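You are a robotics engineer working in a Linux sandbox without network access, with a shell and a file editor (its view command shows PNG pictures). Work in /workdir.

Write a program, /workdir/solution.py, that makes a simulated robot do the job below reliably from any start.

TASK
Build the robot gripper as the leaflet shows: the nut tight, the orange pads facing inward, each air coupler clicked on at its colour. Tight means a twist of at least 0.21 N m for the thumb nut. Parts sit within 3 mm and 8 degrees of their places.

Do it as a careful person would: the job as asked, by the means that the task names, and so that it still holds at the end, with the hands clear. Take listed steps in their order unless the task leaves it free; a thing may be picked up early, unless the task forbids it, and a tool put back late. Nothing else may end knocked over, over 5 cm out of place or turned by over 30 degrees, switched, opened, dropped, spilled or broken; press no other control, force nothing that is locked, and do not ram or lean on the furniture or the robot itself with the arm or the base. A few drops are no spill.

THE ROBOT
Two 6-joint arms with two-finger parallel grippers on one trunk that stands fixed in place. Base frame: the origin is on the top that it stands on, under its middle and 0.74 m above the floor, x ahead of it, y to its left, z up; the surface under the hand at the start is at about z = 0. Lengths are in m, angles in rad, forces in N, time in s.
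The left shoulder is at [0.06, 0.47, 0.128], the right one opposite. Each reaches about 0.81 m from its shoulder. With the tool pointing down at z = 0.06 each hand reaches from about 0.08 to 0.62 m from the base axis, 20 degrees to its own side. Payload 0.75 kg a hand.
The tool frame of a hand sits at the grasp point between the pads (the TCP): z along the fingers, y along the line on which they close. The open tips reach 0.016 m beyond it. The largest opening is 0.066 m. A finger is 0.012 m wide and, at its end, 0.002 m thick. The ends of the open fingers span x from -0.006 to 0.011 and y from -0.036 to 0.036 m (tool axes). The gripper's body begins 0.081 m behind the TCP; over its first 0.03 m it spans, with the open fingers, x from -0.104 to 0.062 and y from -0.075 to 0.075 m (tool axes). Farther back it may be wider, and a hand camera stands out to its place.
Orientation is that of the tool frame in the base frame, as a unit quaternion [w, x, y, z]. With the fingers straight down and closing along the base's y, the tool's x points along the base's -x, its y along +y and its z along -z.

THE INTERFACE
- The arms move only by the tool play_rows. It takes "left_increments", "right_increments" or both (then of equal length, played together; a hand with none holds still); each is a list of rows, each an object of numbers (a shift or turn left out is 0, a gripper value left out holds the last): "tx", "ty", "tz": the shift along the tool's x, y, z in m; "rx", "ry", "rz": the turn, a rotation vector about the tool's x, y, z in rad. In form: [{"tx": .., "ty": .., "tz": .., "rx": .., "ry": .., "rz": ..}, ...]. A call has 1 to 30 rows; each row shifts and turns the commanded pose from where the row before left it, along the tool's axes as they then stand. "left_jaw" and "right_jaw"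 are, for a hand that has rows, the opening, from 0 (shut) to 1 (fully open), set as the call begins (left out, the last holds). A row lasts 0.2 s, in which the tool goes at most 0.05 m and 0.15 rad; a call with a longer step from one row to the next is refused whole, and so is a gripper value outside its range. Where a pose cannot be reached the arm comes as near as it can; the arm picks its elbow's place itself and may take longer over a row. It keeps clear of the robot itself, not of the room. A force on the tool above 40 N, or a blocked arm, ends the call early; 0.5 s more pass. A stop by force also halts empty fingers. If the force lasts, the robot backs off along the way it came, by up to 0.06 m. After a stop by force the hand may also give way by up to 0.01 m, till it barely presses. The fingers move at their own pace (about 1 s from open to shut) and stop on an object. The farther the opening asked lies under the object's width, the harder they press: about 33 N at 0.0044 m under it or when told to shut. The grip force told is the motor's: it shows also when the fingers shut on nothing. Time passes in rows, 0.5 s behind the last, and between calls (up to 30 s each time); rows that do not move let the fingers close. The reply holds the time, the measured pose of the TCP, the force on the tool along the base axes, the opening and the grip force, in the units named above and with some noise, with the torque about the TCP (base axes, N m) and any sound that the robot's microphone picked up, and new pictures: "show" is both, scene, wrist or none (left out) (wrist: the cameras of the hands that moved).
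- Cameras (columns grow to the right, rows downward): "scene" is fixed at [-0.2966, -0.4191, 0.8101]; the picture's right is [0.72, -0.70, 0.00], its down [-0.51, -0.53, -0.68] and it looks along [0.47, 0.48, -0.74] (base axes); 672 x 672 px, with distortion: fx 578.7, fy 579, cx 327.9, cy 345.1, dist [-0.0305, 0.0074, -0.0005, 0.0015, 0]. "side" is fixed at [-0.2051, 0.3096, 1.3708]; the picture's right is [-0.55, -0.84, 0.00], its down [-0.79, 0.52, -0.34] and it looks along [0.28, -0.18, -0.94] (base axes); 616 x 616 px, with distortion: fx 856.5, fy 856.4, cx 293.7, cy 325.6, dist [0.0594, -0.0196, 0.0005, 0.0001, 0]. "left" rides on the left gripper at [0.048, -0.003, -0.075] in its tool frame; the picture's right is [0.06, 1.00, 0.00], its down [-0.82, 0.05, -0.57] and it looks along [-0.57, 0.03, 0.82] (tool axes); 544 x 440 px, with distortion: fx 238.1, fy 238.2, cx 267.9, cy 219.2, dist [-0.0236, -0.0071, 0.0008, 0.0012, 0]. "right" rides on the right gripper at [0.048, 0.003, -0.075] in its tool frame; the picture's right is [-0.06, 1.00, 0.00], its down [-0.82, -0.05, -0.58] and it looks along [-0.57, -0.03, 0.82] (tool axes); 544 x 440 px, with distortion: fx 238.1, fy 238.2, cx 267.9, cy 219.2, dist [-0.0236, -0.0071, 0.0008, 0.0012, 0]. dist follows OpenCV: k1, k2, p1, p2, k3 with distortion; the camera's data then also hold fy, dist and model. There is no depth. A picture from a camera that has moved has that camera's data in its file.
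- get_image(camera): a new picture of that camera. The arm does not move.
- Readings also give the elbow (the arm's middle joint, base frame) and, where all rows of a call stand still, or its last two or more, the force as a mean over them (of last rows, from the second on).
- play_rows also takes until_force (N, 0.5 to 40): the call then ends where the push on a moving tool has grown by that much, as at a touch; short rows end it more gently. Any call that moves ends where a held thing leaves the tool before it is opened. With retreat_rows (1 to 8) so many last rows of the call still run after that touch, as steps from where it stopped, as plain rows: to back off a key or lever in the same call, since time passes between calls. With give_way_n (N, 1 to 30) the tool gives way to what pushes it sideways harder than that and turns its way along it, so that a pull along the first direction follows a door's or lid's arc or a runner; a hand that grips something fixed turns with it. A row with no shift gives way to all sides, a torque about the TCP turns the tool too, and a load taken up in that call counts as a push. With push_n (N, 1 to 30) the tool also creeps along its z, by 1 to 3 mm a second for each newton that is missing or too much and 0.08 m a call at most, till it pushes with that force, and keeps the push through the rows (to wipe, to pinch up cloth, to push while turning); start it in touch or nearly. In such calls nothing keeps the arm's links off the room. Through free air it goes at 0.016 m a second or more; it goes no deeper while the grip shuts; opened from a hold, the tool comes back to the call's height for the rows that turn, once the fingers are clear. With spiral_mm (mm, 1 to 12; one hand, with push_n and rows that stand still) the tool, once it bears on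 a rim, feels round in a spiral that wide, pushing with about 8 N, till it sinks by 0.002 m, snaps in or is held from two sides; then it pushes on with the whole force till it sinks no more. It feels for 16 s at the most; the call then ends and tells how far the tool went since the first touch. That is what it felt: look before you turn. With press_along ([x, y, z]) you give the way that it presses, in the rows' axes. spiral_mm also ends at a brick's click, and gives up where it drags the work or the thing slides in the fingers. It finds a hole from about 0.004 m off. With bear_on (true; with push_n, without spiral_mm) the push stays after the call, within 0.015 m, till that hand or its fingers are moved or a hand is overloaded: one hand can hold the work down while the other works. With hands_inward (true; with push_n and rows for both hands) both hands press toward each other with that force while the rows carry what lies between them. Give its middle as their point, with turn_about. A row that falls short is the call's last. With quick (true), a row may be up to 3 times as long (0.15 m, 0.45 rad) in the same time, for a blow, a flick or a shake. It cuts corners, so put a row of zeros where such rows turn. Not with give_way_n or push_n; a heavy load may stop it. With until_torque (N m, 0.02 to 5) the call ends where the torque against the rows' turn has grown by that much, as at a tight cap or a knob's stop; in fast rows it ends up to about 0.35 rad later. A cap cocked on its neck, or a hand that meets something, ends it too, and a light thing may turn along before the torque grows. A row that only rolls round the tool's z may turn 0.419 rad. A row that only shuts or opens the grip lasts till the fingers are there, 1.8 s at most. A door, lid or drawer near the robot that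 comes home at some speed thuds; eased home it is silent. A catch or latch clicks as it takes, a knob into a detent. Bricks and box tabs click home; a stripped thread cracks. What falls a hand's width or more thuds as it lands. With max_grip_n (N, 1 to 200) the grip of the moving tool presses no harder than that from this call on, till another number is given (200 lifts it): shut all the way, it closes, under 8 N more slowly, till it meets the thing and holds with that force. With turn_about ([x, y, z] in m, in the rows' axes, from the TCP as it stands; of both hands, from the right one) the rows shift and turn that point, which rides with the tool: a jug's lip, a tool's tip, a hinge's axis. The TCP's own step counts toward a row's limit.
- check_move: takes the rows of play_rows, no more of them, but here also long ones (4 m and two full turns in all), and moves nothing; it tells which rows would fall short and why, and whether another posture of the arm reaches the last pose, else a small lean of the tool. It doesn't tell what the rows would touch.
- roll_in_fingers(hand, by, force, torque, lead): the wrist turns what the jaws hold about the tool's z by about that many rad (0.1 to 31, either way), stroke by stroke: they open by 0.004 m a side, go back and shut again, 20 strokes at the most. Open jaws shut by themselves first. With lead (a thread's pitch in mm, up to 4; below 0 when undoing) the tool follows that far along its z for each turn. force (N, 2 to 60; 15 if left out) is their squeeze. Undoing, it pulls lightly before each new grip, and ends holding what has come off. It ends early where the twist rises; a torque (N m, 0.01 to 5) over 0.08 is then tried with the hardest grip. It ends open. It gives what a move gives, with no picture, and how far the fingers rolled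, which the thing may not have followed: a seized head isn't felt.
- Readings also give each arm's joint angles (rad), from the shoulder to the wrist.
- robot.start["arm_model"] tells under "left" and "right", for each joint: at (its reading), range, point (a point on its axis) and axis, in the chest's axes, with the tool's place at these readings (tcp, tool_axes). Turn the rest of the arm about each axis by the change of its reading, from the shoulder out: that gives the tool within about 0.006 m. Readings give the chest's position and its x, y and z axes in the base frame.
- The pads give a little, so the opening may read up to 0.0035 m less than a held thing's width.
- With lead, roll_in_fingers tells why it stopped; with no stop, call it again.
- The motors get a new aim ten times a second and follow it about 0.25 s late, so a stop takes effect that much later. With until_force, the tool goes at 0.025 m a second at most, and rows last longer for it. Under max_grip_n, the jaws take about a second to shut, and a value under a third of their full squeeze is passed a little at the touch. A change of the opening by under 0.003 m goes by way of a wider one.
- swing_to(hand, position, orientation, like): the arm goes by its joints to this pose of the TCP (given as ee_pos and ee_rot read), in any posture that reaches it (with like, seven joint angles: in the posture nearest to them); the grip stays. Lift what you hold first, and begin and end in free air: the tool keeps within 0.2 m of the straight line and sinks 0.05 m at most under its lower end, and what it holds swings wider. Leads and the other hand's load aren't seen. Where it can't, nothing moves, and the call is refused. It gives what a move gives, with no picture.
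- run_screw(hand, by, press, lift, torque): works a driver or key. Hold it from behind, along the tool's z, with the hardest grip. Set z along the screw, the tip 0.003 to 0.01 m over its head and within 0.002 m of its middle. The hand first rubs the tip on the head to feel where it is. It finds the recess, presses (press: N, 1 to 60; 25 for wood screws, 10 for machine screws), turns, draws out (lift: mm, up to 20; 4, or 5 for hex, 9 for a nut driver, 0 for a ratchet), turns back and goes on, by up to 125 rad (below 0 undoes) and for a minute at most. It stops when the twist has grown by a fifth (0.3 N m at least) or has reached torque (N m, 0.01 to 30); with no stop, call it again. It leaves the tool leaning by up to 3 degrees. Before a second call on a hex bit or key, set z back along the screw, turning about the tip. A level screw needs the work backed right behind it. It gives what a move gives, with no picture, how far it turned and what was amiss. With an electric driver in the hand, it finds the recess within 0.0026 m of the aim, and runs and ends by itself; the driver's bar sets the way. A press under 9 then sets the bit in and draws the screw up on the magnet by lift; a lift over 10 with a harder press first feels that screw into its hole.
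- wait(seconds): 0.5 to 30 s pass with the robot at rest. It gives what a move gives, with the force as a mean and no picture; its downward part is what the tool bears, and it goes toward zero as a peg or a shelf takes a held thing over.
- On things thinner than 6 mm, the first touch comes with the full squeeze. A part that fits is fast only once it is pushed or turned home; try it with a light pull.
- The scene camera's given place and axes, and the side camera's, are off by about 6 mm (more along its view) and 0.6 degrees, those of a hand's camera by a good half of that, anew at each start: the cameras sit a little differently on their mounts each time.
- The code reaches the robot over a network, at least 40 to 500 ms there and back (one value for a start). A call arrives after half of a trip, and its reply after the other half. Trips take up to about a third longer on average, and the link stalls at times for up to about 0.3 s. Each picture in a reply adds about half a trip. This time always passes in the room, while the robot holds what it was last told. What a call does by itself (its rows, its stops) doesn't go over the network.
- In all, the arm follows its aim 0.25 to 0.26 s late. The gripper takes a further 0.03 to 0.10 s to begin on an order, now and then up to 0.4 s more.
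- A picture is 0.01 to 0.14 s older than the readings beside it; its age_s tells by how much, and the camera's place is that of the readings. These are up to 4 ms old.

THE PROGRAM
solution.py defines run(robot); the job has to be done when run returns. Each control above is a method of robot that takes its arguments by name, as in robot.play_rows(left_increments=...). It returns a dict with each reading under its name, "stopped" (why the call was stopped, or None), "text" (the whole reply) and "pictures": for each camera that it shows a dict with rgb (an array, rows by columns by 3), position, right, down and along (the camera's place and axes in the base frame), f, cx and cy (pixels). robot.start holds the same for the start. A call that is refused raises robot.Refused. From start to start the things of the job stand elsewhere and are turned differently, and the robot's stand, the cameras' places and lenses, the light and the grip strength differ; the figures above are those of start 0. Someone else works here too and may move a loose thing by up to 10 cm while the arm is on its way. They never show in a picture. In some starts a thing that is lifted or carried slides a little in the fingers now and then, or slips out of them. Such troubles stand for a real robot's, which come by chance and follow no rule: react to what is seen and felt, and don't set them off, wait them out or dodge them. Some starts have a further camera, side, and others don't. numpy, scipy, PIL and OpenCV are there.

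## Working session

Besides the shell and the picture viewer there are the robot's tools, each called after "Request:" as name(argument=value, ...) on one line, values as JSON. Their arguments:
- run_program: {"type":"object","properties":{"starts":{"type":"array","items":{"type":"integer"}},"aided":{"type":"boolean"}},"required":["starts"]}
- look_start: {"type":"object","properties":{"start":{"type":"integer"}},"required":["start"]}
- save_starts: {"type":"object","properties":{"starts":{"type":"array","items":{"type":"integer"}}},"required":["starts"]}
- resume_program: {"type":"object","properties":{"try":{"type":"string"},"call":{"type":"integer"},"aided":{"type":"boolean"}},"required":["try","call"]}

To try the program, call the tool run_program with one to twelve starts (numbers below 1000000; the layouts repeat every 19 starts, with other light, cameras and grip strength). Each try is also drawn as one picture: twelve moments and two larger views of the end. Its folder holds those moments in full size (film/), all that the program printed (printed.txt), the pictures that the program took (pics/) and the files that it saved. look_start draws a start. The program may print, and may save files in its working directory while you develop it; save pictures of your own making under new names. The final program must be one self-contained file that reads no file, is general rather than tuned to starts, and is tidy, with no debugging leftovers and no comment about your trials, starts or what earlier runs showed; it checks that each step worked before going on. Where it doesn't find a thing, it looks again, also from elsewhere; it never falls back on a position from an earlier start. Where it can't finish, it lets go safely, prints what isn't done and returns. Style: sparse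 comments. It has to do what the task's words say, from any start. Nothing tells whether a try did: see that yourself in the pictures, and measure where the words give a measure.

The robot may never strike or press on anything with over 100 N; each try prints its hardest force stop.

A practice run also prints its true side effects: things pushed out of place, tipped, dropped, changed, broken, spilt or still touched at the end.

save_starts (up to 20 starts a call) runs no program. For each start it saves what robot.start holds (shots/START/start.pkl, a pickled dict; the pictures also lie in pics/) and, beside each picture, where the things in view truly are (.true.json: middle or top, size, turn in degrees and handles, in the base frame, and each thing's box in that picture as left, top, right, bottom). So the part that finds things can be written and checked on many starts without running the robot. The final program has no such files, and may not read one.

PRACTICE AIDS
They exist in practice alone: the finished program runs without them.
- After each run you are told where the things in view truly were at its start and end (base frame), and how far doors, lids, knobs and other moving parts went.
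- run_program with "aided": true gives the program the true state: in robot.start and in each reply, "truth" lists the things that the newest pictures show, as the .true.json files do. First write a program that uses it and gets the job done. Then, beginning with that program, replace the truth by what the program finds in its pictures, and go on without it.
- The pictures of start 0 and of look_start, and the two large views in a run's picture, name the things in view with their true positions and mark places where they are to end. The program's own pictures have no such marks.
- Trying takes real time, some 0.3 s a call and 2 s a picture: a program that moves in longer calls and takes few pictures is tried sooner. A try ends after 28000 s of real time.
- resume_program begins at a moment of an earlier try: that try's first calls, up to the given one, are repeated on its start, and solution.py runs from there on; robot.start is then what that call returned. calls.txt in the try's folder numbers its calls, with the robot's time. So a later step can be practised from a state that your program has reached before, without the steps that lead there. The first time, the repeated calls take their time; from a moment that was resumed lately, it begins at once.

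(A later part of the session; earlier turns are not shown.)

Request:
run_program(starts=[43,44,45,46,47,48,49,50,51,52,53,54])

```text
start 43: the program ran to its end; ended at 957 s after 541 calls; force stops 0; side effects: none; picture: runs/017_start43/film.png
truly, at the start (base frame, m): gripper body middle [0.203, 0.058, 0.038], turned 97.0 degrees; piston middle [0.37, -0.037, 0.014], turned -172.0 degrees; bronze ring middle [0.425, 0.366, 0.007], turned -145.0 degrees; jaw slide middle [0.189, 0.224, 0.013], turned 20.0 degrees; gripper finger middle [0.226, -0.132, 0.026], turned 178.0 degrees; jaw slide middle [0.301, 0.323, 0.013], turned -153.0 degrees; gripper finger middle [0.295, -0.069, 0.026], turned -141.0 degrees; jaw slide middle [0.362, 0.189, 0.013], turned 120.0 degrees; gripper finger middle [0.077, -0.127, 0.026], turned -117.0 degrees; round cover middle [0.086, 0.339, 0.005], turned 110.0 degrees; jaw sensor middle [0.169, -0.035, 0.021], turned -34.0 degrees; thumb nut middle [0.253, 0.241, 0.009], turned 94.0 degrees; blue air coupler middle [0.293, -0.245, 0.014], turned -155.0 degrees; red air coupler middle [0.051, -0.206, 0.014], turned 146.0 degrees; gripper leaflet middle [0.57, -0.008, 0.133], turned -99.0 degrees
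truly, at the end (base frame, m): gripper body middle [0.203, 0.058, 0.038], turned 97.0 degrees; piston middle [0.203, 0.058, 0.036], turned -102.0 degrees; bronze ring middle [0.203, 0.058, 0.043], turned 22.0 degrees; jaw slide middle [0.166, 0.054, 0.051], turned -173.0 degrees; gripper finger middle [0.227, 0.025, 0.076], turned -53.0 degrees; jaw slide middle [0.217, 0.091, 0.051], turned 67.0 degrees; gripper finger middle [0.219, 0.095, 0.076], turned 67.0 degrees; jaw slide middle [0.225, 0.029, 0.051], turned -53.0 degrees; gripper finger middle [0.162, 0.053, 0.076], turned -173.0 degrees; round cover middle [0.203, 0.058, 0.055], turned 138.0 degrees; jaw sensor middle [0.25, 0.063, 0.051], turned 113.0 degrees; thumb nut middle [0.203, 0.058, 0.068], turned 144.0 degrees; blue air coupler middle [0.184, 0.015, 0.064], turned 128.0 degrees; red air coupler middle [0.175, 0.095, 0.064], turned -123.0 degrees; parts bin middle [0.585, -0.47, 0.063], turned -90.0 degrees
The gripper is built; the nut took 0.31 N m.

start 44: the program ran to its end; ended at 2557 s after 1186 calls; force stops 0; side effects: none; picture: runs/017_start44/film.png
truly, at the start (base frame, m): gripper body middle [0.311, 0.03, 0.038], turned 97.0 degrees; piston middle [0.173, 0.151, 0.014], turned 171.0 degrees; bronze ring middle [0.132, 0.065, 0.007], turned -153.0 degrees; jaw slide middle [0.438, 0.367, 0.013], turned 104.0 degrees; gripper finger middle [0.253, -0.274, 0.026], turned -178.0 degrees; jaw slide middle [0.417, 0.059, 0.013], turned -178.0 degrees; gripper finger middle [0.341, -0.098, 0.026], turned -10.0 degrees; jaw slide middle [0.199, -0.089, 0.013], turned 125.0 degrees; gripper finger middle [0.114, -0.257, 0.026], turned 55.0 degrees; round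 cover middle [0.313, 0.238, 0.005], turned 6.0 degrees; jaw sensor middle [0.399, -0.186, 0.021], turned 133.0 degrees; thumb nut middle [0.378, 0.318, 0.009], turned -105.0 degrees; blue air coupler middle [0.194, -0.263, 0.014], turned 93.0 degrees; red air coupler middle [0.309, -0.254, 0.014], turned -135.0 degrees; gripper leaflet middle [0.595, -0.01, 0.133], turned -81.0 degrees
truly, at the end (base frame, m): gripper body middle [0.311, 0.03, 0.038], turned 97.0 degrees; piston middle [0.197, 0.118, 0.014], turned -98.0 degrees; bronze ring middle [0.132, 0.065, 0.007], turned -153.0 degrees; gripper finger middle [0.253, -0.274, 0.026], turned -178.0 degrees; jaw slide middle [0.417, 0.059, 0.013], turned -178.0 degrees; gripper finger middle [0.341, -0.098, 0.026], turned -10.0 degrees; jaw slide middle [0.199, -0.089, 0.013], turned 125.0 degrees; gripper finger middle [0.114, -0.257, 0.026], turned 55.0 degrees; round cover middle [0.313, 0.238, 0.005], turned 6.0 degrees; jaw sensor middle [0.399, -0.186, 0.021], turned 133.0 degrees; thumb nut middle [0.378, 0.318, 0.009], turned -105.0 degrees; blue air coupler middle [0.194, -0.263, 0.014], turned 93.0 degrees; red air coupler middle [0.309, -0.254, 0.014], turned -135.0 degrees; parts bin middle [0.635, -0.47, 0.063], turned -90.0 degrees
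Stopped, because it is not in sight. Not done: piston, bronze ring, jaw slide, jaw slide, jaw slide, round cover, thumb nut, gripper finger, gripper finger, gripper finger, red air coupler, blue air coupler, jaw sensor, tightening the nut.

start 45: the program ran to its end; ended at 945 s after 631 calls; force stops 0; side effects: none; picture: runs/017_start45/film.png
truly, at the start (base frame, m): gripper body middle [0.246, -0.042, 0.038], turned -106.0 degrees; piston middle [0.172, 0.083, 0.014], turned 32.0 degrees; bronze ring middle [0.282, 0.198, 0.007], turned -87.0 degrees; jaw slide middle [0.079, -0.055, 0.013], turned -171.0 degrees; gripper finger middle [0.251, -0.329, 0.026], turned -165.0 degrees; jaw slide middle [0.101, 0.351, 0.013], turned 6.0 degrees; gripper finger middle [0.253, -0.175, 0.026], turned -126.0 degrees; jaw slide middle [0.046, 0.187, 0.013], turned -135.0 degrees; gripper finger middle [0.341, -0.322, 0.026], turned -99.0 degrees; round cover middle [0.329, 0.39, 0.005], turned 51.0 degrees; jaw sensor middle [0.144, -0.107, 0.021], turned -82.0 degrees; thumb nut middle [0.255, 0.105, 0.009], turned 81.0 degrees; blue air coupler middle [0.198, -0.174, 0.014], turned 137.0 degrees; red air coupler middle [0.364, -0.243, 0.014], turned 129.0 degrees; gripper leaflet middle [0.456, 0.019, 0.133], turned -88.0 degrees; parts bin middle [0.535, -0.47, 0.063], turned -90.0 degrees
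truly, at the end (base frame, m): gripper body middle [0.246, -0.042, 0.038], turned -108.0 degrees; piston middle [0.246, -0.042, 0.036], turned 140.0 degrees; bronze ring middle [0.246, -0.043, 0.043], turned 133.0 degrees; jaw slide middle [0.281, -0.053, 0.051], turned -18.0 degrees; gripper finger middle [0.286, -0.055, 0.076], turned -18.0 degrees; jaw slide middle [0.219, -0.066, 0.051], turned -138.0 degrees; gripper finger middle [0.237, -0.002, 0.076], turned 102.0 degrees; jaw slide middle [0.238, -0.007, 0.051], turned 102.0 degrees; gripper finger middle [0.216, -0.069, 0.076], turned -138.0 degrees; round cover middle [0.246, -0.042, 0.055], turned 114.0 degrees; jaw sensor middle [0.202, -0.028, 0.051], turned -79.0 degrees; thumb nut middle [0.246, -0.042, 0.068], turned -152.0 degrees; blue air coupler middle [0.281, -0.011, 0.064], turned -117.0 degrees; red air coupler middle [0.256, -0.088, 0.064], turned 151.0 degrees; parts bin middle [0.535, -0.47, 0.063], turned -90.0 degrees; carton of clamps middle [0.49, 0.73, 0.055], turned -90.0 degrees
The gripper is built; the nut took 0.28 N m.

start 46: the program ran to its end; ended at 916 s after 534 calls; force stops 0; side effects: none; picture: runs/017_start46/film.png
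truly, at the start (base frame, m): gripper body middle [0.176, -0.09, 0.038], turned -130.0 degrees; piston middle [0.25, 0.086, 0.014], turned 168.0 degrees; bronze ring middle [0.202, 0.215, 0.007], turned 109.0 degrees; jaw slide middle [0.298, 0.014, 0.013], turned 48.0 degrees; gripper finger middle [0.086, 0.057, 0.026], turned -23.0 degrees; jaw slide middle [0.368, 0.319, 0.013], turned -37.0 degrees; gripper finger middle [0.308, -0.077, 0.026], turned 50.0 degrees; jaw slide middle [0.229, 0.417, 0.013], turned 136.0 degrees; gripper finger middle [0.327, 0.144, 0.026], turned 120.0 degrees; round cover middle [0.339, 0.219, 0.005], turned -120.0 degrees; jaw sensor middle [0.316, -0.123, 0.021], turned 46.0 degrees; thumb nut middle [0.186, 0.146, 0.009], turned 9.0 degrees; blue air coupler middle [0.163, -0.216, 0.014], turned -19.0 degrees; red air coupler middle [0.283, -0.282, 0.014], turned -113.0 degrees; gripper leaflet middle [0.565, 0.002, 0.133], turned -92.0 degrees; parts bin middle [0.585, -0.52, 0.063], turned -90.0 degrees
truly, at the end (base frame, m): gripper body middle [0.176, -0.089, 0.038], turned -130.0 degrees; piston middle [0.176, -0.089, 0.036], turned -93.0 degrees; bronze ring middle [0.176, -0.09, 0.043], turned -129.0 degrees; jaw slide middle [0.182, -0.055, 0.051], turned 80.0 degrees; gripper finger middle [0.183, -0.05, 0.076], turned 80.0 degrees; jaw slide middle [0.142, -0.102, 0.051], turned -160.0 degrees; gripper finger middle [0.138, -0.103, 0.076], turned -160.0 degrees; jaw slide middle [0.204, -0.113, 0.051], turned -40.0 degrees; gripper finger middle [0.208, -0.116, 0.076], turned -42.0 degrees; round cover middle [0.176, -0.089, 0.055], turned -82.0 degrees; jaw sensor middle [0.14, -0.059, 0.051], turned -174.0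 degrees; thumb nut middle [0.176, -0.089, 0.068], turned -9.0 degrees; blue air coupler middle [0.22, -0.073, 0.064], turned 88.0 degrees; red air coupler middle [0.168, -0.136, 0.064], turned 107.0 degrees; parts bin middle [0.585, -0.52, 0.063], turned -90.0 degrees; carton of clamps middle [0.54, 0.68, 0.055], turned -90.0 degrees
The gripper is built; the nut took 0.29 N m.

start 47: the program ran to its end; ended at 850 s after 572 calls; force stops 0; side effects: none; picture: runs/017_start47/film.png
truly, at the start (base frame, m): gripper body middle [0.292, 0.075, 0.038], turned -179.0 degrees; piston middle [0.053, 0.175, 0.014], turned -25.0 degrees; bronze ring middle [0.314, 0.379, 0.007], turned -130.0 degrees; jaw slide middle [0.532, 0.369, 0.013], turned 134.0 degrees; gripper finger middle [0.171, 0.111, 0.026], turned -83.0 degrees; jaw slide middle [0.221, 0.217, 0.013], turned -133.0 degrees; gripper finger middle [0.282, -0.233, 0.026], turned -101.0 degrees; jaw slide middle [0.29, 0.438, 0.013], turned -29.0 degrees; gripper finger middle [0.211, -0.089, 0.026], turned 166.0 degrees; round cover middle [0.302, 0.199, 0.005], turned 98.0 degrees; jaw sensor middle [0.125, -0.281, 0.021], turned -100.0 degrees; thumb nut middle [0.46, 0.422, 0.009], turned 145.0 degrees; blue air coupler middle [0.189, 0.035, 0.014], turned 58.0 degrees; red air coupler middle [0.277, -0.287, 0.014], turned 161.0 degrees; gripper leaflet middle [0.554, 0.035, 0.133], turned -98.0 degrees
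truly, at the end (base frame, m): gripper body middle [0.292, 0.075, 0.038], turned -179.0 degrees; piston middle [0.292, 0.075, 0.036], turned 26.0 degrees; bronze ring middle [0.291, 0.075, 0.043], turned -42.0 degrees; jaw slide middle [0.324, 0.094, 0.051], turned 31.0 degrees; gripper finger middle [0.257, 0.095, 0.076], turned 151.0 degrees; jaw slide middle [0.293, 0.04, 0.051], turned -89.0 degrees; gripper finger middle [0.328, 0.097, 0.076], turned 30.0 degrees; jaw slide middle [0.261, 0.093, 0.051], turned 150.0 degrees; gripper finger middle [0.293, 0.035, 0.076], turned -89.0 degrees; round cover middle [0.292, 0.075, 0.055], turned 129.0 degrees; jaw sensor middle [0.292, 0.122, 0.051], turned 109.0 degrees; thumb nut middle [0.292, 0.075, 0.068], turned -161.0 degrees; blue air coupler middle [0.333, 0.052, 0.064], turned 174.0 degrees; red air coupler middle [0.252, 0.051, 0.064], turned 10.0 degrees; parts bin middle [0.585, -0.42, 0.063], turned -90.0 degrees
The gripper is built; the nut took 0.30 N m.

start 48: the program ran to its end; ended at 1559 s after 940 calls; force stops 0; side effects: none; picture: runs/017_start48/film.png
truly, at the start (base frame, m): gripper body middle [0.359, -0.003, 0.038], turned 80.0 degrees; piston middle [0.187, -0.057, 0.014], turned -150.0 degrees; bronze ring middle [0.272, 0.274, 0.007], turned 173.0 degrees; jaw slide middle [0.285, 0.147, 0.013], turned -55.0 degrees; gripper finger middle [0.143, -0.337, 0.026], turned -18.0 degrees; jaw slide middle [0.244, 0.004, 0.013], turned -15.0 degrees; gripper finger middle [0.203, -0.201, 0.026], turned 124.0 degrees; jaw slide middle [0.462, 0.364, 0.013], turned -154.0 degrees; gripper finger middle [0.176, 0.014, 0.026], turned -152.0 degrees; round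 cover middle [0.342, 0.354, 0.005], turned 159.0 degrees; jaw sensor middle [0.292, -0.141, 0.021], turned -29.0 degrees; thumb nut middle [0.427, 0.22, 0.009], turned 165.0 degrees; blue air coupler middle [0.315, -0.223, 0.014], turned 114.0 degrees; red air coupler middle [0.296, -0.266, 0.014], turned -18.0 degrees; gripper leaflet middle [0.595, -0.076, 0.133], turned -104.0 degrees
truly, at the end (base frame, m): gripper body middle [0.363, -0.013, 0.038], turned 80.0 degrees; piston middle [0.363, -0.012, 0.036], turned 25.0 degrees; jaw slide middle [0.327, -0.006, 0.051], turned 170.0 degrees; gripper finger middle [0.39, 0.019, 0.076], turned 50.0 degrees; jaw slide middle [0.376, -0.047, 0.051], turned -69.0 degrees; gripper finger middle [0.378, -0.052, 0.076], turned -70.0 degrees; jaw slide middle [0.387, 0.015, 0.051], turned 50.0 degrees; gripper finger middle [0.322, -0.005, 0.076], turned 170.0 degrees; round cover middle [0.364, -0.013, 0.055], turned -150.0 degrees; jaw sensor middle [0.41, -0.02, 0.051], turned 1.0 degrees; thumb nut middle [0.363, -0.013, 0.068], turned -169.0 degrees; blue air coupler middle [0.333, -0.049, 0.064], turned -71.0 degrees; red air coupler middle [0.347, 0.031, 0.064], turned -111.0 degrees; parts bin middle [0.635, -0.47, 0.063], turned -90.0 degrees
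The gripper is built; the nut took 0.31 N m.

start 49: the program ran to its end; ended at 990 s after 593 calls; force stops 0; side effects: none; picture: runs/017_start49/film.png
truly, at the start (base frame, m): gripper body middle [0.183, -0.026, 0.038], turned 140.0 degrees; piston middle [0.336, -0.09, 0.014], turned -148.0 degrees; bronze ring middle [0.354, 0.448, 0.007], turned 50.0 degrees; jaw slide middle [0.255, 0.172, 0.013], turned -57.0 degrees; gripper finger middle [0.393, -0.296, 0.026], turned -43.0 degrees; jaw slide middle [0.404, -0.014, 0.013], turned -168.0 degrees; gripper finger middle [0.334, -0.238, 0.026], turned -41.0 degrees; jaw slide middle [0.129, 0.291, 0.013], turned 114.0 degrees; gripper finger middle [0.325, 0.104, 0.026], turned 91.0 degrees; round cover middle [0.264, 0.347, 0.005], turned -157.0 degrees; jaw sensor middle [0.247, -0.358, 0.021], turned 10.0 degrees; thumb nut middle [0.276, 0.105, 0.009], turned -155.0 degrees; blue air coupler middle [0.096, -0.153, 0.014], turned 171.0 degrees; red air coupler middle [0.222, -0.25, 0.014], turned -35.0 degrees; gripper leaflet middle [0.569, 0.041, 0.133], turned -97.0 degrees
truly, at the end (base frame, m): gripper body middle [0.187, -0.033, 0.038], turned 137.0 degrees; piston middle [0.187, -0.033, 0.036], turned 176.0 degrees; bronze ring middle [0.187, -0.033, 0.043], turned -147.0 degrees; jaw slide middle [0.223, -0.041, 0.051], turned -14.0 degrees; gripper finger middle [0.159, -0.063, 0.076], turned -133.0 degrees; jaw slide middle [0.177, 0.003, 0.051], turned 107.0 degrees; gripper finger middle [0.175, 0.007, 0.076], turned 107.0 degrees; jaw slide middle [0.162, -0.059, 0.051], turned -133.0 degrees; gripper finger middle [0.227, -0.042, 0.076], turned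 -14.0 degrees; round cover middle [0.188, -0.032, 0.055], turned -8.0 degrees; jaw sensor middle [0.219, 0.001, 0.051], turned 58.0 degrees; thumb nut middle [0.187, -0.033, 0.068], turned 37.0 degrees; blue air coupler middle [0.201, -0.078, 0.064], turned 86.0 degrees; red air coupler middle [0.141, -0.022, 0.064], turned 134.0 degrees; parts bin middle [0.585, -0.47, 0.063], turned -90.0 degrees
The gripper is built; the nut took 0.32 N m.

start 50: the program ran to its end; ended at 1113 s after 720 calls; force stops 0; side effects: none; picture: runs/017_start50/film.png
truly, at the start (base frame, m): gripper body middle [0.355, -0.067, 0.038], turned 179.0 degrees; piston middle [0.362, 0.033, 0.014], turned 10.0 degrees; bronze ring middle [0.577, 0.257, 0.007], turned 3.0 degrees; jaw slide middle [0.201, -0.005, 0.013], turned 95.0 degrees; gripper finger middle [0.185, -0.169, 0.026], turned 135.0 degrees; jaw slide middle [0.264, 0.252, 0.013], turned -114.0 degrees; gripper finger middle [0.216, -0.353, 0.026], turned 110.0 degrees; jaw slide middle [0.195, 0.173, 0.013], turned 137.0 degrees; gripper finger middle [0.172, -0.237, 0.026], turned -147.0 degrees; round cover middle [0.409, 0.231, 0.005], turned 54.0 degrees; jaw sensor middle [0.408, -0.352, 0.021], turned 48.0 degrees; thumb nut middle [0.312, 0.148, 0.009], turned 76.0 degrees; blue air coupler middle [0.152, -0.062, 0.014], turned -137.0 degrees; red air coupler middle [0.267, -0.197, 0.014], turned -146.0 degrees; gripper leaflet middle [0.597, -0.163, 0.133], turned -95.0 degrees
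truly, at the end (base frame, m): gripper body middle [0.354, -0.067, 0.038], turned 180.0 degrees; piston middle [0.354, -0.067, 0.036], turned 83.0 degrees; bronze ring middle [0.355, -0.067, 0.043], turned -105.0 degrees; jaw slide middle [0.323, -0.048, 0.051], turned 150.0 degrees; gripper finger middle [0.355, -0.108, 0.076], turned -90.0 degrees; jaw slide middle [0.355, -0.103, 0.051], turned -90.0 degrees; gripper finger middle [0.391, -0.047, 0.076], turned 30.0 degrees; jaw slide middle [0.386, -0.049, 0.051], turned 30.0 degrees; gripper finger middle [0.319, -0.046, 0.076], turned 150.0 degrees; round cover middle [0.355, -0.067, 0.055], turned -56.0 degrees; jaw sensor middle [0.355, -0.02, 0.051], turned 138.0 degrees; thumb nut middle [0.354, -0.067, 0.068], turned 31.0 degrees; blue air coupler middle [0.395, -0.091, 0.064], turned -168.0 degrees; red air coupler middle [0.314, -0.09, 0.064], turned 62.0 degrees; parts bin middle [0.635, -0.52, 0.063], turned -90.0 degrees
The gripper is built; the nut took 0.29 N m.

start 51: the program ran to its end; ended at 827 s after 545 calls; force stops 0; side effects: none; picture: runs/017_start51/film.png
truly, at the start (base frame, m): gripper body middle [0.181, -0.066, 0.038], turned 100.0 degrees; piston middle [0.38, 0.213, 0.014], turned -13.0 degrees; bronze ring middle [0.19, 0.178, 0.007], turned 174.0 degrees; jaw slide middle [0.425, -0.069, 0.013], turned 14.0 degrees; gripper finger middle [0.273, -0.223, 0.026], turned 149.0 degrees; jaw slide middle [0.461, 0.413, 0.013], turned -104.0 degrees; gripper finger middle [0.321, -0.157, 0.026], turned 147.0 degrees; jaw slide middle [0.351, 0.027, 0.013], turned -71.0 degrees; gripper finger middle [0.166, 0.093, 0.026], turned 46.0 degrees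; round cover middle [0.347, -0.054, 0.005], turned 84.0 degrees; jaw sensor middle [0.425, -0.285, 0.021], turned 38.0 degrees; thumb nut middle [0.248, 0.354, 0.009], turned -106.0 degrees; blue air coupler middle [0.375, -0.233, 0.014], turned -85.0 degrees; red air coupler middle [0.181, -0.262, 0.014], turned -8.0 degrees; parts bin middle [0.635, -0.47, 0.063], turned -90.0 degrees; gripper leaflet middle [0.605, -0.083, 0.133], turned -83.0 degrees
truly, at the end (base frame, m): gripper body middle [0.181, -0.066, 0.038], turned 99.0 degrees; piston middle [0.181, -0.067, 0.036], turned 109.0 degrees; bronze ring middle [0.181, -0.066, 0.043], turned -1.0 degrees; jaw slide middle [0.204, -0.094, 0.051], turned -50.0 degrees; gripper finger middle [0.196, -0.028, 0.076], turned 69.0 degrees; jaw slide middle [0.194, -0.032, 0.051], turned 69.0 degrees; gripper finger middle [0.14, -0.073, 0.076], turned -170.0 degrees; jaw slide middle [0.145, -0.072, 0.051], turned -170.0 degrees; gripper finger middle [0.207, -0.098, 0.076], turned -51.0 degrees; round cover middle [0.181, -0.067, 0.055], turned 13.0 degrees; jaw sensor middle [0.227, -0.059, 0.051], turned 48.0 degrees; thumb nut middle [0.181, -0.066, 0.068], turned -18.0 degrees; blue air coupler middle [0.164, -0.11, 0.064], turned 104.0 degrees; red air coupler middle [0.151, -0.03, 0.064], turned 121.0 degrees; parts bin middle [0.635, -0.47, 0.063], turned -90.0 degrees
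The gripper is built; the nut took 0.32 N m.

start 52: the program ran to its end; ended at 1065 s after 597 calls; force stops 0; side effects: none; picture: runs/017_start52/film.png
truly, at the start (base frame, m): gripper body middle [0.368, -0.091, 0.038], turned 144.0 degrees; piston middle [0.354, 0.035, 0.014], turned 161.0 degrees; bronze ring middle [0.239, 0.01, 0.007], turned -143.0 degrees; jaw slide middle [0.106, 0.198, 0.013], turned 58.0 degrees; gripper finger middle [0.389, -0.293, 0.026], turned 23.0 degrees; jaw slide middle [0.575, 0.183, 0.013], turned 143.0 degrees; gripper finger middle [0.321, -0.211, 0.026], turned 159.0 degrees; jaw slide middle [0.512, 0.205, 0.013], turned -17.0 degrees; gripper finger middle [0.23, -0.172, 0.026], turned -169.0 degrees; round cover middle [0.297, 0.108, 0.005], turned -180.0 degrees; jaw sensor middle [0.369, -0.226, 0.021], turned -71.0 degrees; thumb nut middle [0.309, 0.344, 0.009], turned -58.0 degrees; blue air coupler middle [0.334, -0.334, 0.014], turned 44.0 degrees; red air coupler middle [0.219, -0.426, 0.014], turned -12.0 degrees; gripper leaflet middle [0.6, -0.089, 0.133], turned -93.0 degrees
truly, at the end (base frame, m): gripper body middle [0.368, -0.09, 0.038], turned 140.0 degrees; piston middle [0.368, -0.091, 0.036], turned 177.0 degrees; bronze ring middle [0.369, -0.09, 0.043], turned 47.0 degrees; jaw slide middle [0.356, -0.056, 0.051], turned 110.0 degrees; gripper finger middle [0.41, -0.097, 0.076], turned -10.0 degrees; jaw slide middle [0.345, -0.119, 0.051], turned -129.0 degrees; gripper finger middle [0.342, -0.123, 0.076], turned -129.0 degrees; jaw slide middle [0.404, -0.096, 0.051], turned -10.0 degrees; gripper finger middle [0.354, -0.051, 0.076], turned 110.0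 degrees; round cover middle [0.369, -0.09, 0.055], turned 67.0 degrees; jaw sensor middle [0.398, -0.054, 0.051], turned 59.0 degrees; thumb nut middle [0.368, -0.09, 0.068], turned 96.0 degrees; blue air coupler middle [0.385, -0.135, 0.064], turned -26.0 degrees; red air coupler middle [0.322, -0.082, 0.064], turned 149.0 degrees
The gripper is built; the nut took 0.32 N m.

start 53: the program ran to its end; ended at 1402 s after 877 calls; force stops 0; side effects: none; picture: runs/017_start53/film.png
truly, at the start (base frame, m): gripper body middle [0.239, -0.101, 0.038], turned -91.0 degrees; piston middle [0.301, 0.172, 0.014], turned -114.0 degrees; bronze ring middle [0.433, 0.226, 0.007], turned 155.0 degrees; jaw slide middle [0.251, 0.061, 0.013], turned -171.0 degrees; gripper finger middle [0.209, -0.252, 0.026], turned 72.0 degrees; jaw slide middle [0.391, 0.309, 0.013], turned 163.0 degrees; gripper finger middle [0.256, -0.234, 0.026], turned -176.0 degrees; jaw slide middle [0.23, 0.163, 0.013], turned 157.0 degrees; gripper finger middle [0.34, -0.087, 0.026], turned -114.0 degrees; round cover middle [0.255, 0.334, 0.005], turned -86.0 degrees; jaw sensor middle [0.339, 0.063, 0.021], turned 87.0 degrees; thumb nut middle [0.355, 0.236, 0.009], turned 7.0 degrees; blue air coupler middle [0.376, -0.382, 0.014], turned -105.0 degrees; red air coupler middle [0.284, -0.39, 0.014], turned 149.0 degrees; gripper leaflet middle [0.567, -0.111, 0.133], turned -98.0 degrees
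truly, at the end (base frame, m): gripper body middle [0.24, -0.102, 0.038], turned -91.0 degrees; piston middle [0.24, -0.102, 0.036], turned -36.0 degrees; bronze ring middle [0.24, -0.102, 0.043], turned -73.0 degrees; jaw slide middle [0.277, -0.103, 0.051], turned -1.0 degrees; gripper finger middle [0.281, -0.103, 0.076], turned -1.0 degrees; jaw slide middle [0.221, -0.133, 0.051], turned -121.0 degrees; gripper finger middle [0.221, -0.067, 0.076], turned 119.0 degrees; jaw slide middle [0.223, -0.071, 0.051], turned 119.0 degrees; gripper finger middle [0.219, -0.137, 0.076], turned -121.0 degrees; round cover middle [0.239, -0.102, 0.055], turned 113.0 degrees; jaw sensor middle [0.193, -0.101, 0.051], turned -102.0 degrees; thumb nut middle [0.24, -0.102, 0.068], turned 3.0 degrees; blue air coupler middle [0.264, -0.062, 0.064], turned 146.0 degrees; red air coupler middle [0.263, -0.143, 0.064], turned 89.0 degrees; parts bin middle [0.585, -0.52, 0.063], turned -90.0 degrees; carton of clamps middle [0.54, 0.68, 0.055], turned -90.0 degrees
The gripper is built; the nut took 0.28 N m.

start 54: the program ran to its end; ended at 827 s after 544 calls; force stops 0; side effects: none; picture: runs/017_start54/film.png
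truly, at the start (base frame, m): gripper body middle [0.205, -0.025, 0.038], turned 33.0 degrees; piston middle [0.42, -0.055, 0.014], turned 165.0 degrees; bronze ring middle [0.338, 0.0, 0.007], turned 176.0 degrees; jaw slide middle [0.269, 0.348, 0.013], turned 2.0 degrees; gripper finger middle [0.132, -0.256, 0.026], turned 68.0 degrees; jaw slide middle [0.292, 0.096, 0.013], turned -36.0 degrees; gripper finger middle [0.364, -0.147, 0.026], turned 118.0 degrees; jaw slide middle [0.424, 0.229, 0.013], turned -24.0 degrees; gripper finger middle [0.353, 0.115, 0.026], turned -156.0 degrees; round cover middle [0.124, 0.197, 0.005], turned -97.0 degrees; jaw sensor middle [0.53, -0.276, 0.021], turned 145.0 degrees; thumb nut middle [0.374, 0.349, 0.009], turned -171.0 degrees; blue air coupler middle [0.362, -0.278, 0.014], turned -97.0 degrees; red air coupler middle [0.287, -0.313, 0.014], turned -102.0 degrees; gripper leaflet middle [0.601, 0.003, 0.133], turned -79.0 degrees
truly, at the end (base frame, m): gripper body middle [0.206, -0.027, 0.038], turned 33.0 degrees; piston middle [0.206, -0.027, 0.036], turned -82.0 degrees; bronze ring middle [0.206, -0.026, 0.043], turned -42.0 degrees; jaw slide middle [0.242, -0.024, 0.051], turned 3.0 degrees; gripper finger middle [0.183, 0.008, 0.076], turned 123.0 degrees; jaw slide middle [0.186, 0.004, 0.051], turned 122.0 degrees; gripper finger middle [0.247, -0.024, 0.076], turned 3.0 degrees; jaw slide middle [0.19, -0.059, 0.051], turned -117.0 degrees; gripper finger middle [0.187, -0.063, 0.076], turned -116.0 degrees; round cover middle [0.205, -0.027, 0.055], turned -73.0 degrees; jaw sensor middle [0.231, -0.066, 0.051], turned 88.0 degrees; thumb nut middle [0.206, -0.027, 0.068], turned -148.0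 degrees; blue air coupler middle [0.159, -0.029, 0.064], turned 85.0 degrees; red air coupler middle [0.227, 0.015, 0.064], turned -51.0 degrees; parts bin middle [0.635, -0.47, 0.063], turned -90.0 degrees
The gripper is built; the nut took 0.32 N m.
```

View /workdir/runs/017_start48/film.png

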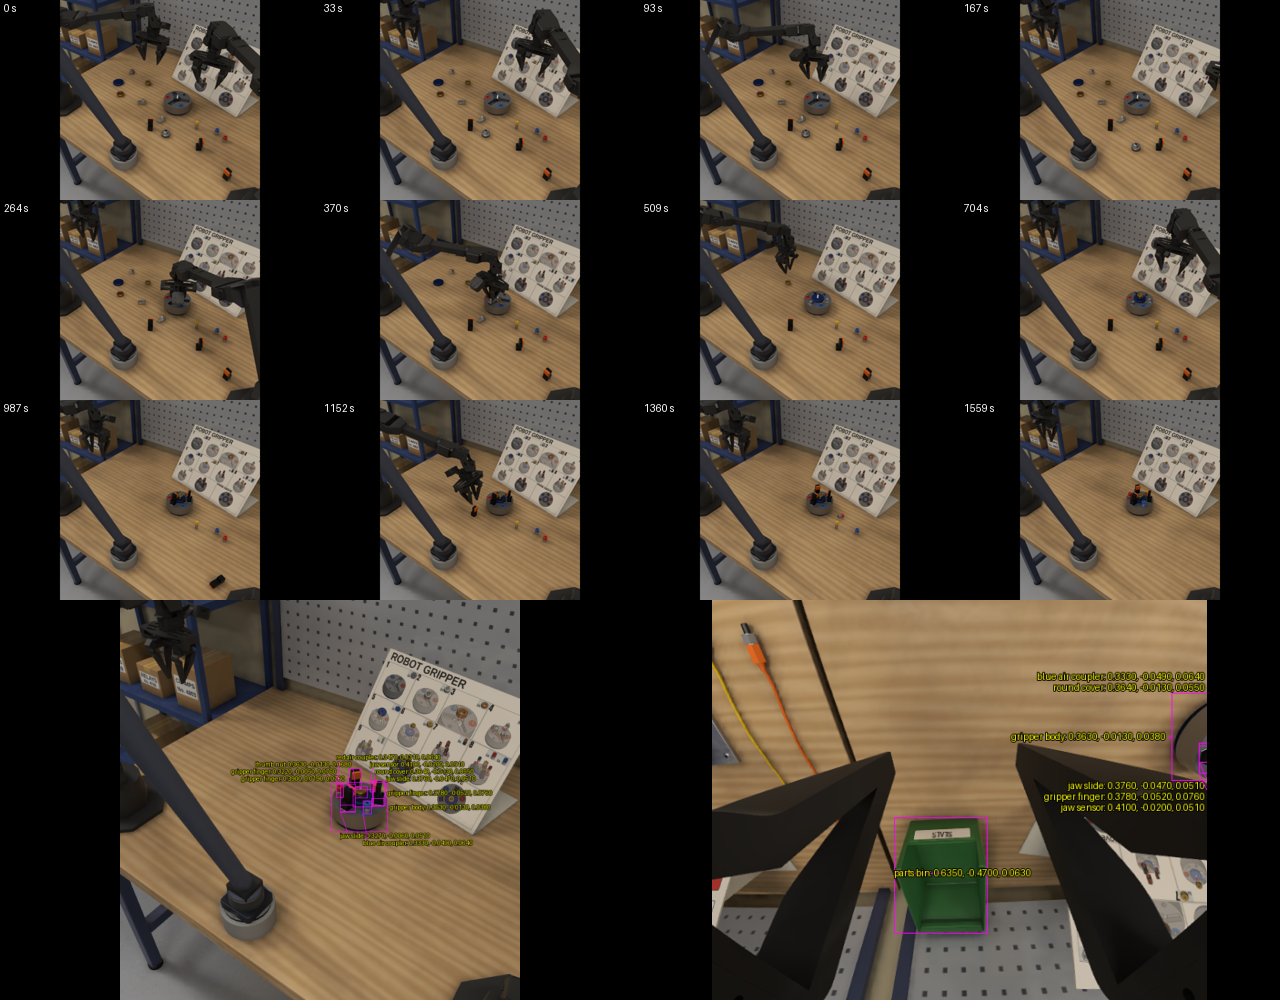

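```bash
cd /workdir; ls runs/017_start44 runs/017_start44/film; ls runs/017_start44/pics | head -5; ls runs/017_start44/pics | wc -l; ls runs/017_start48/pics | grep png | tr '\n' ' ' | sed 's/.png//g; s/_left/l/g; s/_right/r/g' | cut -c1-1200
```

```text
runs/017_start44:
calls.txt
film
film.png
pics
printed.txt
solution.py

runs/017_start44/film:
00_0s.png
01_35s.png
02_107s.png
03_175s.png
04_325s.png
05_511s.png
06_801s.png
07_1208s.png
08_1484s.png
09_1758s.png
10_2198s.png
11_2557s.png
000_left.json
000_left.png
000_right.json
000_right.png
000_scene.json
1078
000l 000r 000_scene 000_side 006l 008l 010l 013l 015l 018l 020l 022l 027r 030r 032r 035r 037r 039r 042r 044r 047r 049r 052r 054r 057r 059r 063l 066l 068l 071l 073l 076l 081r 082r 088r 091r 093r 095r 097r 100r 102r 104r 109l 111l 113l 115l 117l 120l 122l 124l 129r 130r 134r 135r 139r 141r 142r 161r 166l 168l 171l 172l 175l 176l 178l 191l 193l 204l 212l 216l 217l 220l 221l 224l 225l 226l 235l 239r 240r 247r 248r 251r 252r 253r 262r 269r 273l 274l 280l 281l 283l 284l 285l 292l 295l 296l 300l 301l 304l 305l 306l 322l 326l 328l 331l 332l 335l 336l 337l 353l 356l 358l 369l 379l 391l 412l 432l 436l 438l 440l 442l 444l 446l 448l 450l 454r 456r 458r 460r 463r 465r 467r 469r 473r 475r 486r 495r 518r 521r 522r 526r 527r 530r 531r 532r 550r 554r 555r 563r 564r 566r 567r 568r 578r 581r 582r 586r 587r 595r 597r 599r 601r 603r 605r 607r 609r 613l 615l 617l 619l 621l 623l 625l 627l 632r 633r 640r 642r 644r 646r 648r 650r 652r 654r 658l 660l 662l 664l 666l 668l 670l 673l 677r 678r 686r 687r 691r 701r 706l 707l 716l 717l 724l 728l 735l 739l 741l 743l 745l 747l 749l 751l 753l 757r 759r 761r 763r 765r 767r 769r 771r 776l 777l 783l 784l 787l 788l 789l 807l 811r 812r 816r 817r 825r 827r 829r 831r 833r 8
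```

```bash
cd /workdir; ls; ls runs | tail -15; cmp solution.py final_a.py && wc solution.py; cat runs/017_start44/printed.txt | tail -30; ls runs/017_start44/pics | head -60; head -60 runs/017_start44/calls.txt | cut -c1-160
```

```text
G.json
b.sh
cal1.pkl
cal1.py
cal2.pkl
cal2.py
cam.py
cs1.py
dev.py
ds1.py
e1.py
ed.py
fin.py
final_a.py
ft1.pkl
ft1.py
gd.py
gd1.py
gd2.py
gd3.py
gdA.pkl
gdB.pkl
geo1.py
geo2.pkl
geo2.py
hov_013.pkl
hyp_top.pkl
hyp_up.pkl
im0.pkl
im1.pkl
kin0.py
lib_arm.py
lib_cal.py
lib_dev.py
lib_geo.py
lib_job.py
lib_parts.py
lib_perch.py
lib_plan.py
lib_see.py
logw.py
mk.py
mont.py
mv1.py
o1.txt
o2.txt
old
old_parts.py
p1.py
p2.py
p3.py
p4.py
p5.py
p6.py
p7.py
p8.py
p9.py
perch.pkl
pg1.pkl
pg1.py
pg2.py
pg3.py
pics
plot.py
q1.py
q2.py
q3.py
q4.py
q5.py
q6.py
rep.sh
rlog.py
rp.py
runs
sg1.pkl
sg1.py
shots
sl1.py
sl2.py
solution.py
start0
sv.py
sv2.py
sv3.py
sv3_010_start0.pkl
sv3_010_start7.pkl
sv4.py
sv5.py
t1.py
t2.py
t3.py
tables.pkl
tail.py
top.pkl
u1.py
u10.py
u11.py
u12.py
u13.py
u14.py
u15.py
u2.py
u3.py
u4.py
u5.py
u6.py
u7.py
u8.py
u9.py
v
vis0.py
w1.py
w10.py
w11.py
w12.py
w13.py
w13.sh
w14.py
w15.py
w16.py
w17.py
w2.py
w3.py
w4.py
w5.py
w6.py
w7.py
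w8.py
w9.py
x_drop.py
x_nut.py
016_start3
016_start5
016_start8
017_start43
017_start44
017_start45
017_start46
017_start47
017_start48
017_start49
017_start50
017_start51
017_start52
017_start53
017_start54
 1873 11195 87556 solution.py
Stopped, because it is not in sight. Not done: piston, bronze ring, jaw slide, jaw slide, jaw slide, round cover, thumb nut, gripper finger, gripper finger, gripper finger, red air coupler, blue air coupler, jaw sensor, tightening the nut.
000_left.json
000_left.png
000_right.json
000_right.png
000_scene.json
000_scene.png
000_side.json
000_side.png
006_left.json
006_left.png
008_left.json
008_left.png
010_left.json
010_left.png
013_left.json
013_left.png
015_left.json
015_left.png
018_left.json
018_left.png
020_left.json
020_left.png
022_left.json
022_left.png
027_right.json
027_right.png
030_right.json
030_right.png
032_right.json
032_right.png
035_right.json
035_right.png
037_right.json
037_right.png
039_right.json
039_right.png
042_right.json
042_right.png
044_right.json
044_right.png
047_right.json
047_right.png
050_right.json
050_right.png
052_right.json
052_right.png
056_right.json
056_right.png
058_right.json
058_right.png
061_right.json
061_right.png
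065_left.json
065_left.png
067_left.json
067_left.png
070_left.json
070_left.png
072_left.json
072_left.png
1 1.7 s swing_to
2 3.5 s swing_to
3 4.4 s play_rows
4 6.4 s swing_to
5 7.3 s play_rows
6 8.9 s swing_to
7 9.8 s play_rows
8 11.1 s swing_to
9 12.0 s play_rows
10 13.4 s swing_to
11 14.3 s play_rows
12 15.7 s swing_to
13 16.5 s play_rows
14 18.1 s swing_to
15 19.0 s play_rows
16 20.5 s swing_to
17 21.3 s play_rows
18 22.7 s swing_to
19 23.6 s play_rows
20 24.5 s play_rows
21 25.9 s swing_to
22 28.0 s swing_to
23 28.9 s play_rows
24 30.5 s swing_to
25 31.3 s play_rows
26 32.7 s swing_to
27 33.6 s play_rows
28 35.0 s swing_to
29 35.9 s play_rows
30 37.3 s swing_to
31 38.2 s play_rows
32 39.7 s swing_to
33 40.6 s play_rows
34 42.1 s swing_to
35 42.9 s play_rows
36 44.3 s swing_to
37 45.2 s play_rows
38 69.0 s swing_to
39 69.9 s play_rows
40 74.1 s swing_to
41 75.0 s play_rows
42 77.2 s swing_to
43 78.1 s play_rows
44 82.0 s swing_to
45 83.0 s swing_to
46 83.8 s play_rows
47 86.1 s swing_to
48 86.9 s play_rows
49 89.3 s swing_to
50 90.2 s play_rows
51 93.4 s swing_to
52 95.3 s swing_to
53 96.2 s play_rows
54 99.1 s swing_to
55 100.0 s play_rows
56 101.8 s swing_to
57 102.7 s play_rows
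58 106.6 s swing_to
59 107.5 s play_rows
60 109.5 s swing_to
```

```bash
cd /workdir; cat mont.py; ls runs/017_start48/pics | head -80; cat runs/017_start48/printed.txt | tail
```

```text
import sys, cv2, numpy as np
def mont(files, out, cols=3, scale=1.0, labels=None):
    ims=[cv2.imread(f) if isinstance(f,str) else f for f in files]
    ims=[cv2.resize(i,None,fx=scale,fy=scale,interpolation=cv2.INTER_AREA if scale<1 else cv2.INTER_CUBIC) for i in ims]
    h=max(i.shape[0] for i in ims); w=max(i.shape[1] for i in ims)
    rows=(len(ims)+cols-1)//cols
    M=np.zeros((rows*h,cols*w,3),np.uint8)
    for k,i in enumerate(ims):
        r,c=divmod(k,cols); M[r*h:r*h+i.shape[0],c*w:c*w+i.shape[1]]=i
        lab=labels[k] if labels else (files[k].split('/')[-1][:-4] if isinstance(files[k],str) else str(k))
        cv2.putText(M,lab,(c*w+3,r*h+14),cv2.FONT_HERSHEY_SIMPLEX,0.45,(0,255,255),1,cv2.LINE_AA)
    cv2.imwrite(out,M)
if __name__=='__main__':
    mont(sys.argv[4:],sys.argv[1],int(sys.argv[2]),float(sys.argv[3]))
000_left.json
000_left.png
000_right.json
000_right.png
000_scene.json
000_scene.png
000_side.json
000_side.png
006_left.json
006_left.png
008_left.json
008_left.png
010_left.json
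010_left.png
013_left.json
013_left.png
015_left.json
015_left.png
018_left.json
018_left.png
020_left.json
020_left.png
022_left.json
022_left.png
027_right.json
027_right.png
030_right.json
030_right.png
032_right.json
032_right.png
035_right.json
035_right.png
037_right.json
037_right.png
039_right.json
039_right.png
042_right.json
042_right.png
044_right.json
044_right.png
047_right.json
047_right.png
049_right.json
049_right.png
052_right.json
052_right.png
054_right.json
054_right.png
057_right.json
057_right.png
059_right.json
059_right.png
063_left.json
063_left.png
066_left.json
066_left.png
068_left.json
068_left.png
071_left.json
071_left.png
073_left.json
073_left.png
076_left.json
076_left.png
081_right.json
081_right.png
082_right.json
082_right.png
088_right.json
088_right.png
091_right.json
091_right.png
093_right.json
093_right.png
095_right.json
095_right.png
097_right.json
097_right.png
100_right.json
100_right.png
The gripper is built; the nut took 0.31 N m.
```

```bash
cd /workdir; ls runs/017_start48/pics/*.png | sed 's/.*\///' | tr '\n' ' ' | cut -c1-1500; echo; ls runs/017_start44/pics/*.png | sed 's/.*\///' | tr '\n' ' ' | cut -c1-2500; cd runs/017_start48/pics; python3 ../../../mont.py /workdir/v/a.png 3 0.9 $(ls 1[6-9]*_left.png 20[0-9]_left.png | tail -9)
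```

```text
000_left.png 000_right.png 000_scene.png 000_side.png 006_left.png 008_left.png 010_left.png 013_left.png 015_left.png 018_left.png 020_left.png 022_left.png 027_right.png 030_right.png 032_right.png 035_right.png 037_right.png 039_right.png 042_right.png 044_right.png 047_right.png 049_right.png 052_right.png 054_right.png 057_right.png 059_right.png 063_left.png 066_left.png 068_left.png 071_left.png 073_left.png 076_left.png 081_right.png 082_right.png 088_right.png 091_right.png 093_right.png 095_right.png 097_right.png 100_right.png 102_right.png 104_right.png 109_left.png 111_left.png 113_left.png 115_left.png 117_left.png 120_left.png 122_left.png 124_left.png 129_right.png 130_right.png 134_right.png 135_right.png 139_right.png 141_right.png 142_right.png 161_right.png 166_left.png 168_left.png 171_left.png 172_left.png 175_left.png 176_left.png 178_left.png 191_left.png 193_left.png 204_left.png 212_left.png 216_left.png 217_left.png 220_left.png 221_left.png 224_left.png 225_left.png 226_left.png 235_left.png 239_right.png 240_right.png 247_right.png 248_right.png 251_right.png 252_right.png 253_right.png 262_right.png 269_right.png 273_left.png 274_left.png 280_left.png 281_left.png 283_left.png 284_left.png 285_left.png 292_left.png 295_left.png 296_left.png 300_left.png 301_left.png 304_left.png 305_left.png 306_left.png 322_left.png 326_left.png 328_left.png 331_left.png 332_left.png 335_left.png 336_left.png 337_left.png 353_left.png 356_left.png 358_left.png 3

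000_left.png 000_right.png 000_scene.png 000_side.png 006_left.png 008_left.png 010_left.png 013_left.png 015_left.png 018_left.png 020_left.png 022_left.png 027_right.png 030_right.png 032_right.png 035_right.png 037_right.png 039_right.png 042_right.png 044_right.png 047_right.png 050_right.png 052_right.png 056_right.png 058_right.png 061_right.png 065_left.png 067_left.png 070_left.png 072_left.png 075_left.png 077_left.png 081_left.png 082_left.png 087_left.png 088_left.png 095_left.png 097_left.png 1000_left.png 1002_left.png 1004_left.png 1007_left.png 1009_left.png 100_left.png 1011_left.png 1013_left.png 1015_left.png 1017_left.png 1019_left.png 1021_left.png 1025_right.png 1027_right.png 1029_right.png 102_left.png 1032_right.png 1034_right.png 1036_right.png 1038_right.png 1040_right.png 1043_right.png 1045_right.png 1047_right.png 1049_right.png 104_left.png 1051_right.png 1053_right.png 1055_right.png 1057_right.png 1061_left.png 1063_left.png 1065_left.png 1067_left.png 1069_left.png 106_left.png 1071_left.png 1073_left.png 1075_left.png 1080_left.png 1082_left.png 1084_left.png 1086_left.png 1088_left.png 1090_left.png 1092_left.png 1094_left.png 1098_right.png 109_left.png 1100_right.png 1102_right.png 1104_right.png 1106_right.png 1108_right.png 1110_right.png 1112_right.png 1115_left.png 1117_left.png 1119_left.png 111_left.png 1121_left.png 1123_left.png 1125_left.png 1128_right.png 1130_right.png 1132_right.png 1134_right.png 1136_right.png 1138_right.png 1142_right.png 1144_right.png 1146_right.png 1148_right.png 1150_right.png 1152_right.png 1154_right.png 1156_right.png 115_right.png 1160_left.png 1162_left.png 1164_left.png 1166_left.png 1168_left.png 1170_left.png 1172_left.png 1174_left.png 1177_left.png 1179_left.png 1181_left.png 1183_left.png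 1185_left.png 1187_left.png 1189_left.png 118_right.png 1191_left.png 1195_right.png 1197_right.png 1199_right.png 1201_right.png 1203_right.png 1205_right.png 1207_right.png 1209_right.png 120_right.png 1213_right.png 1215_right.png 1217_right.png 1219_right.png 1221_right.png 1223_right.png 1225_right.png 1227_right.png 122_right.png 1231_left.png 1233_left.png 1235_left.png 1237_left.png 1239_left.png 1241_left.png 1243_left.png 1245_left.png 124_right.png 127_right.png 129_right.png 131_right.png 135_left.png 137_left.png 139_left.png 142_left.png 144_left.png 146_left.png 149_right.png 152_right.png 154_right.png 156_right.png 158_right.png 161_right.png 165_right.png 167_right.png 16
```

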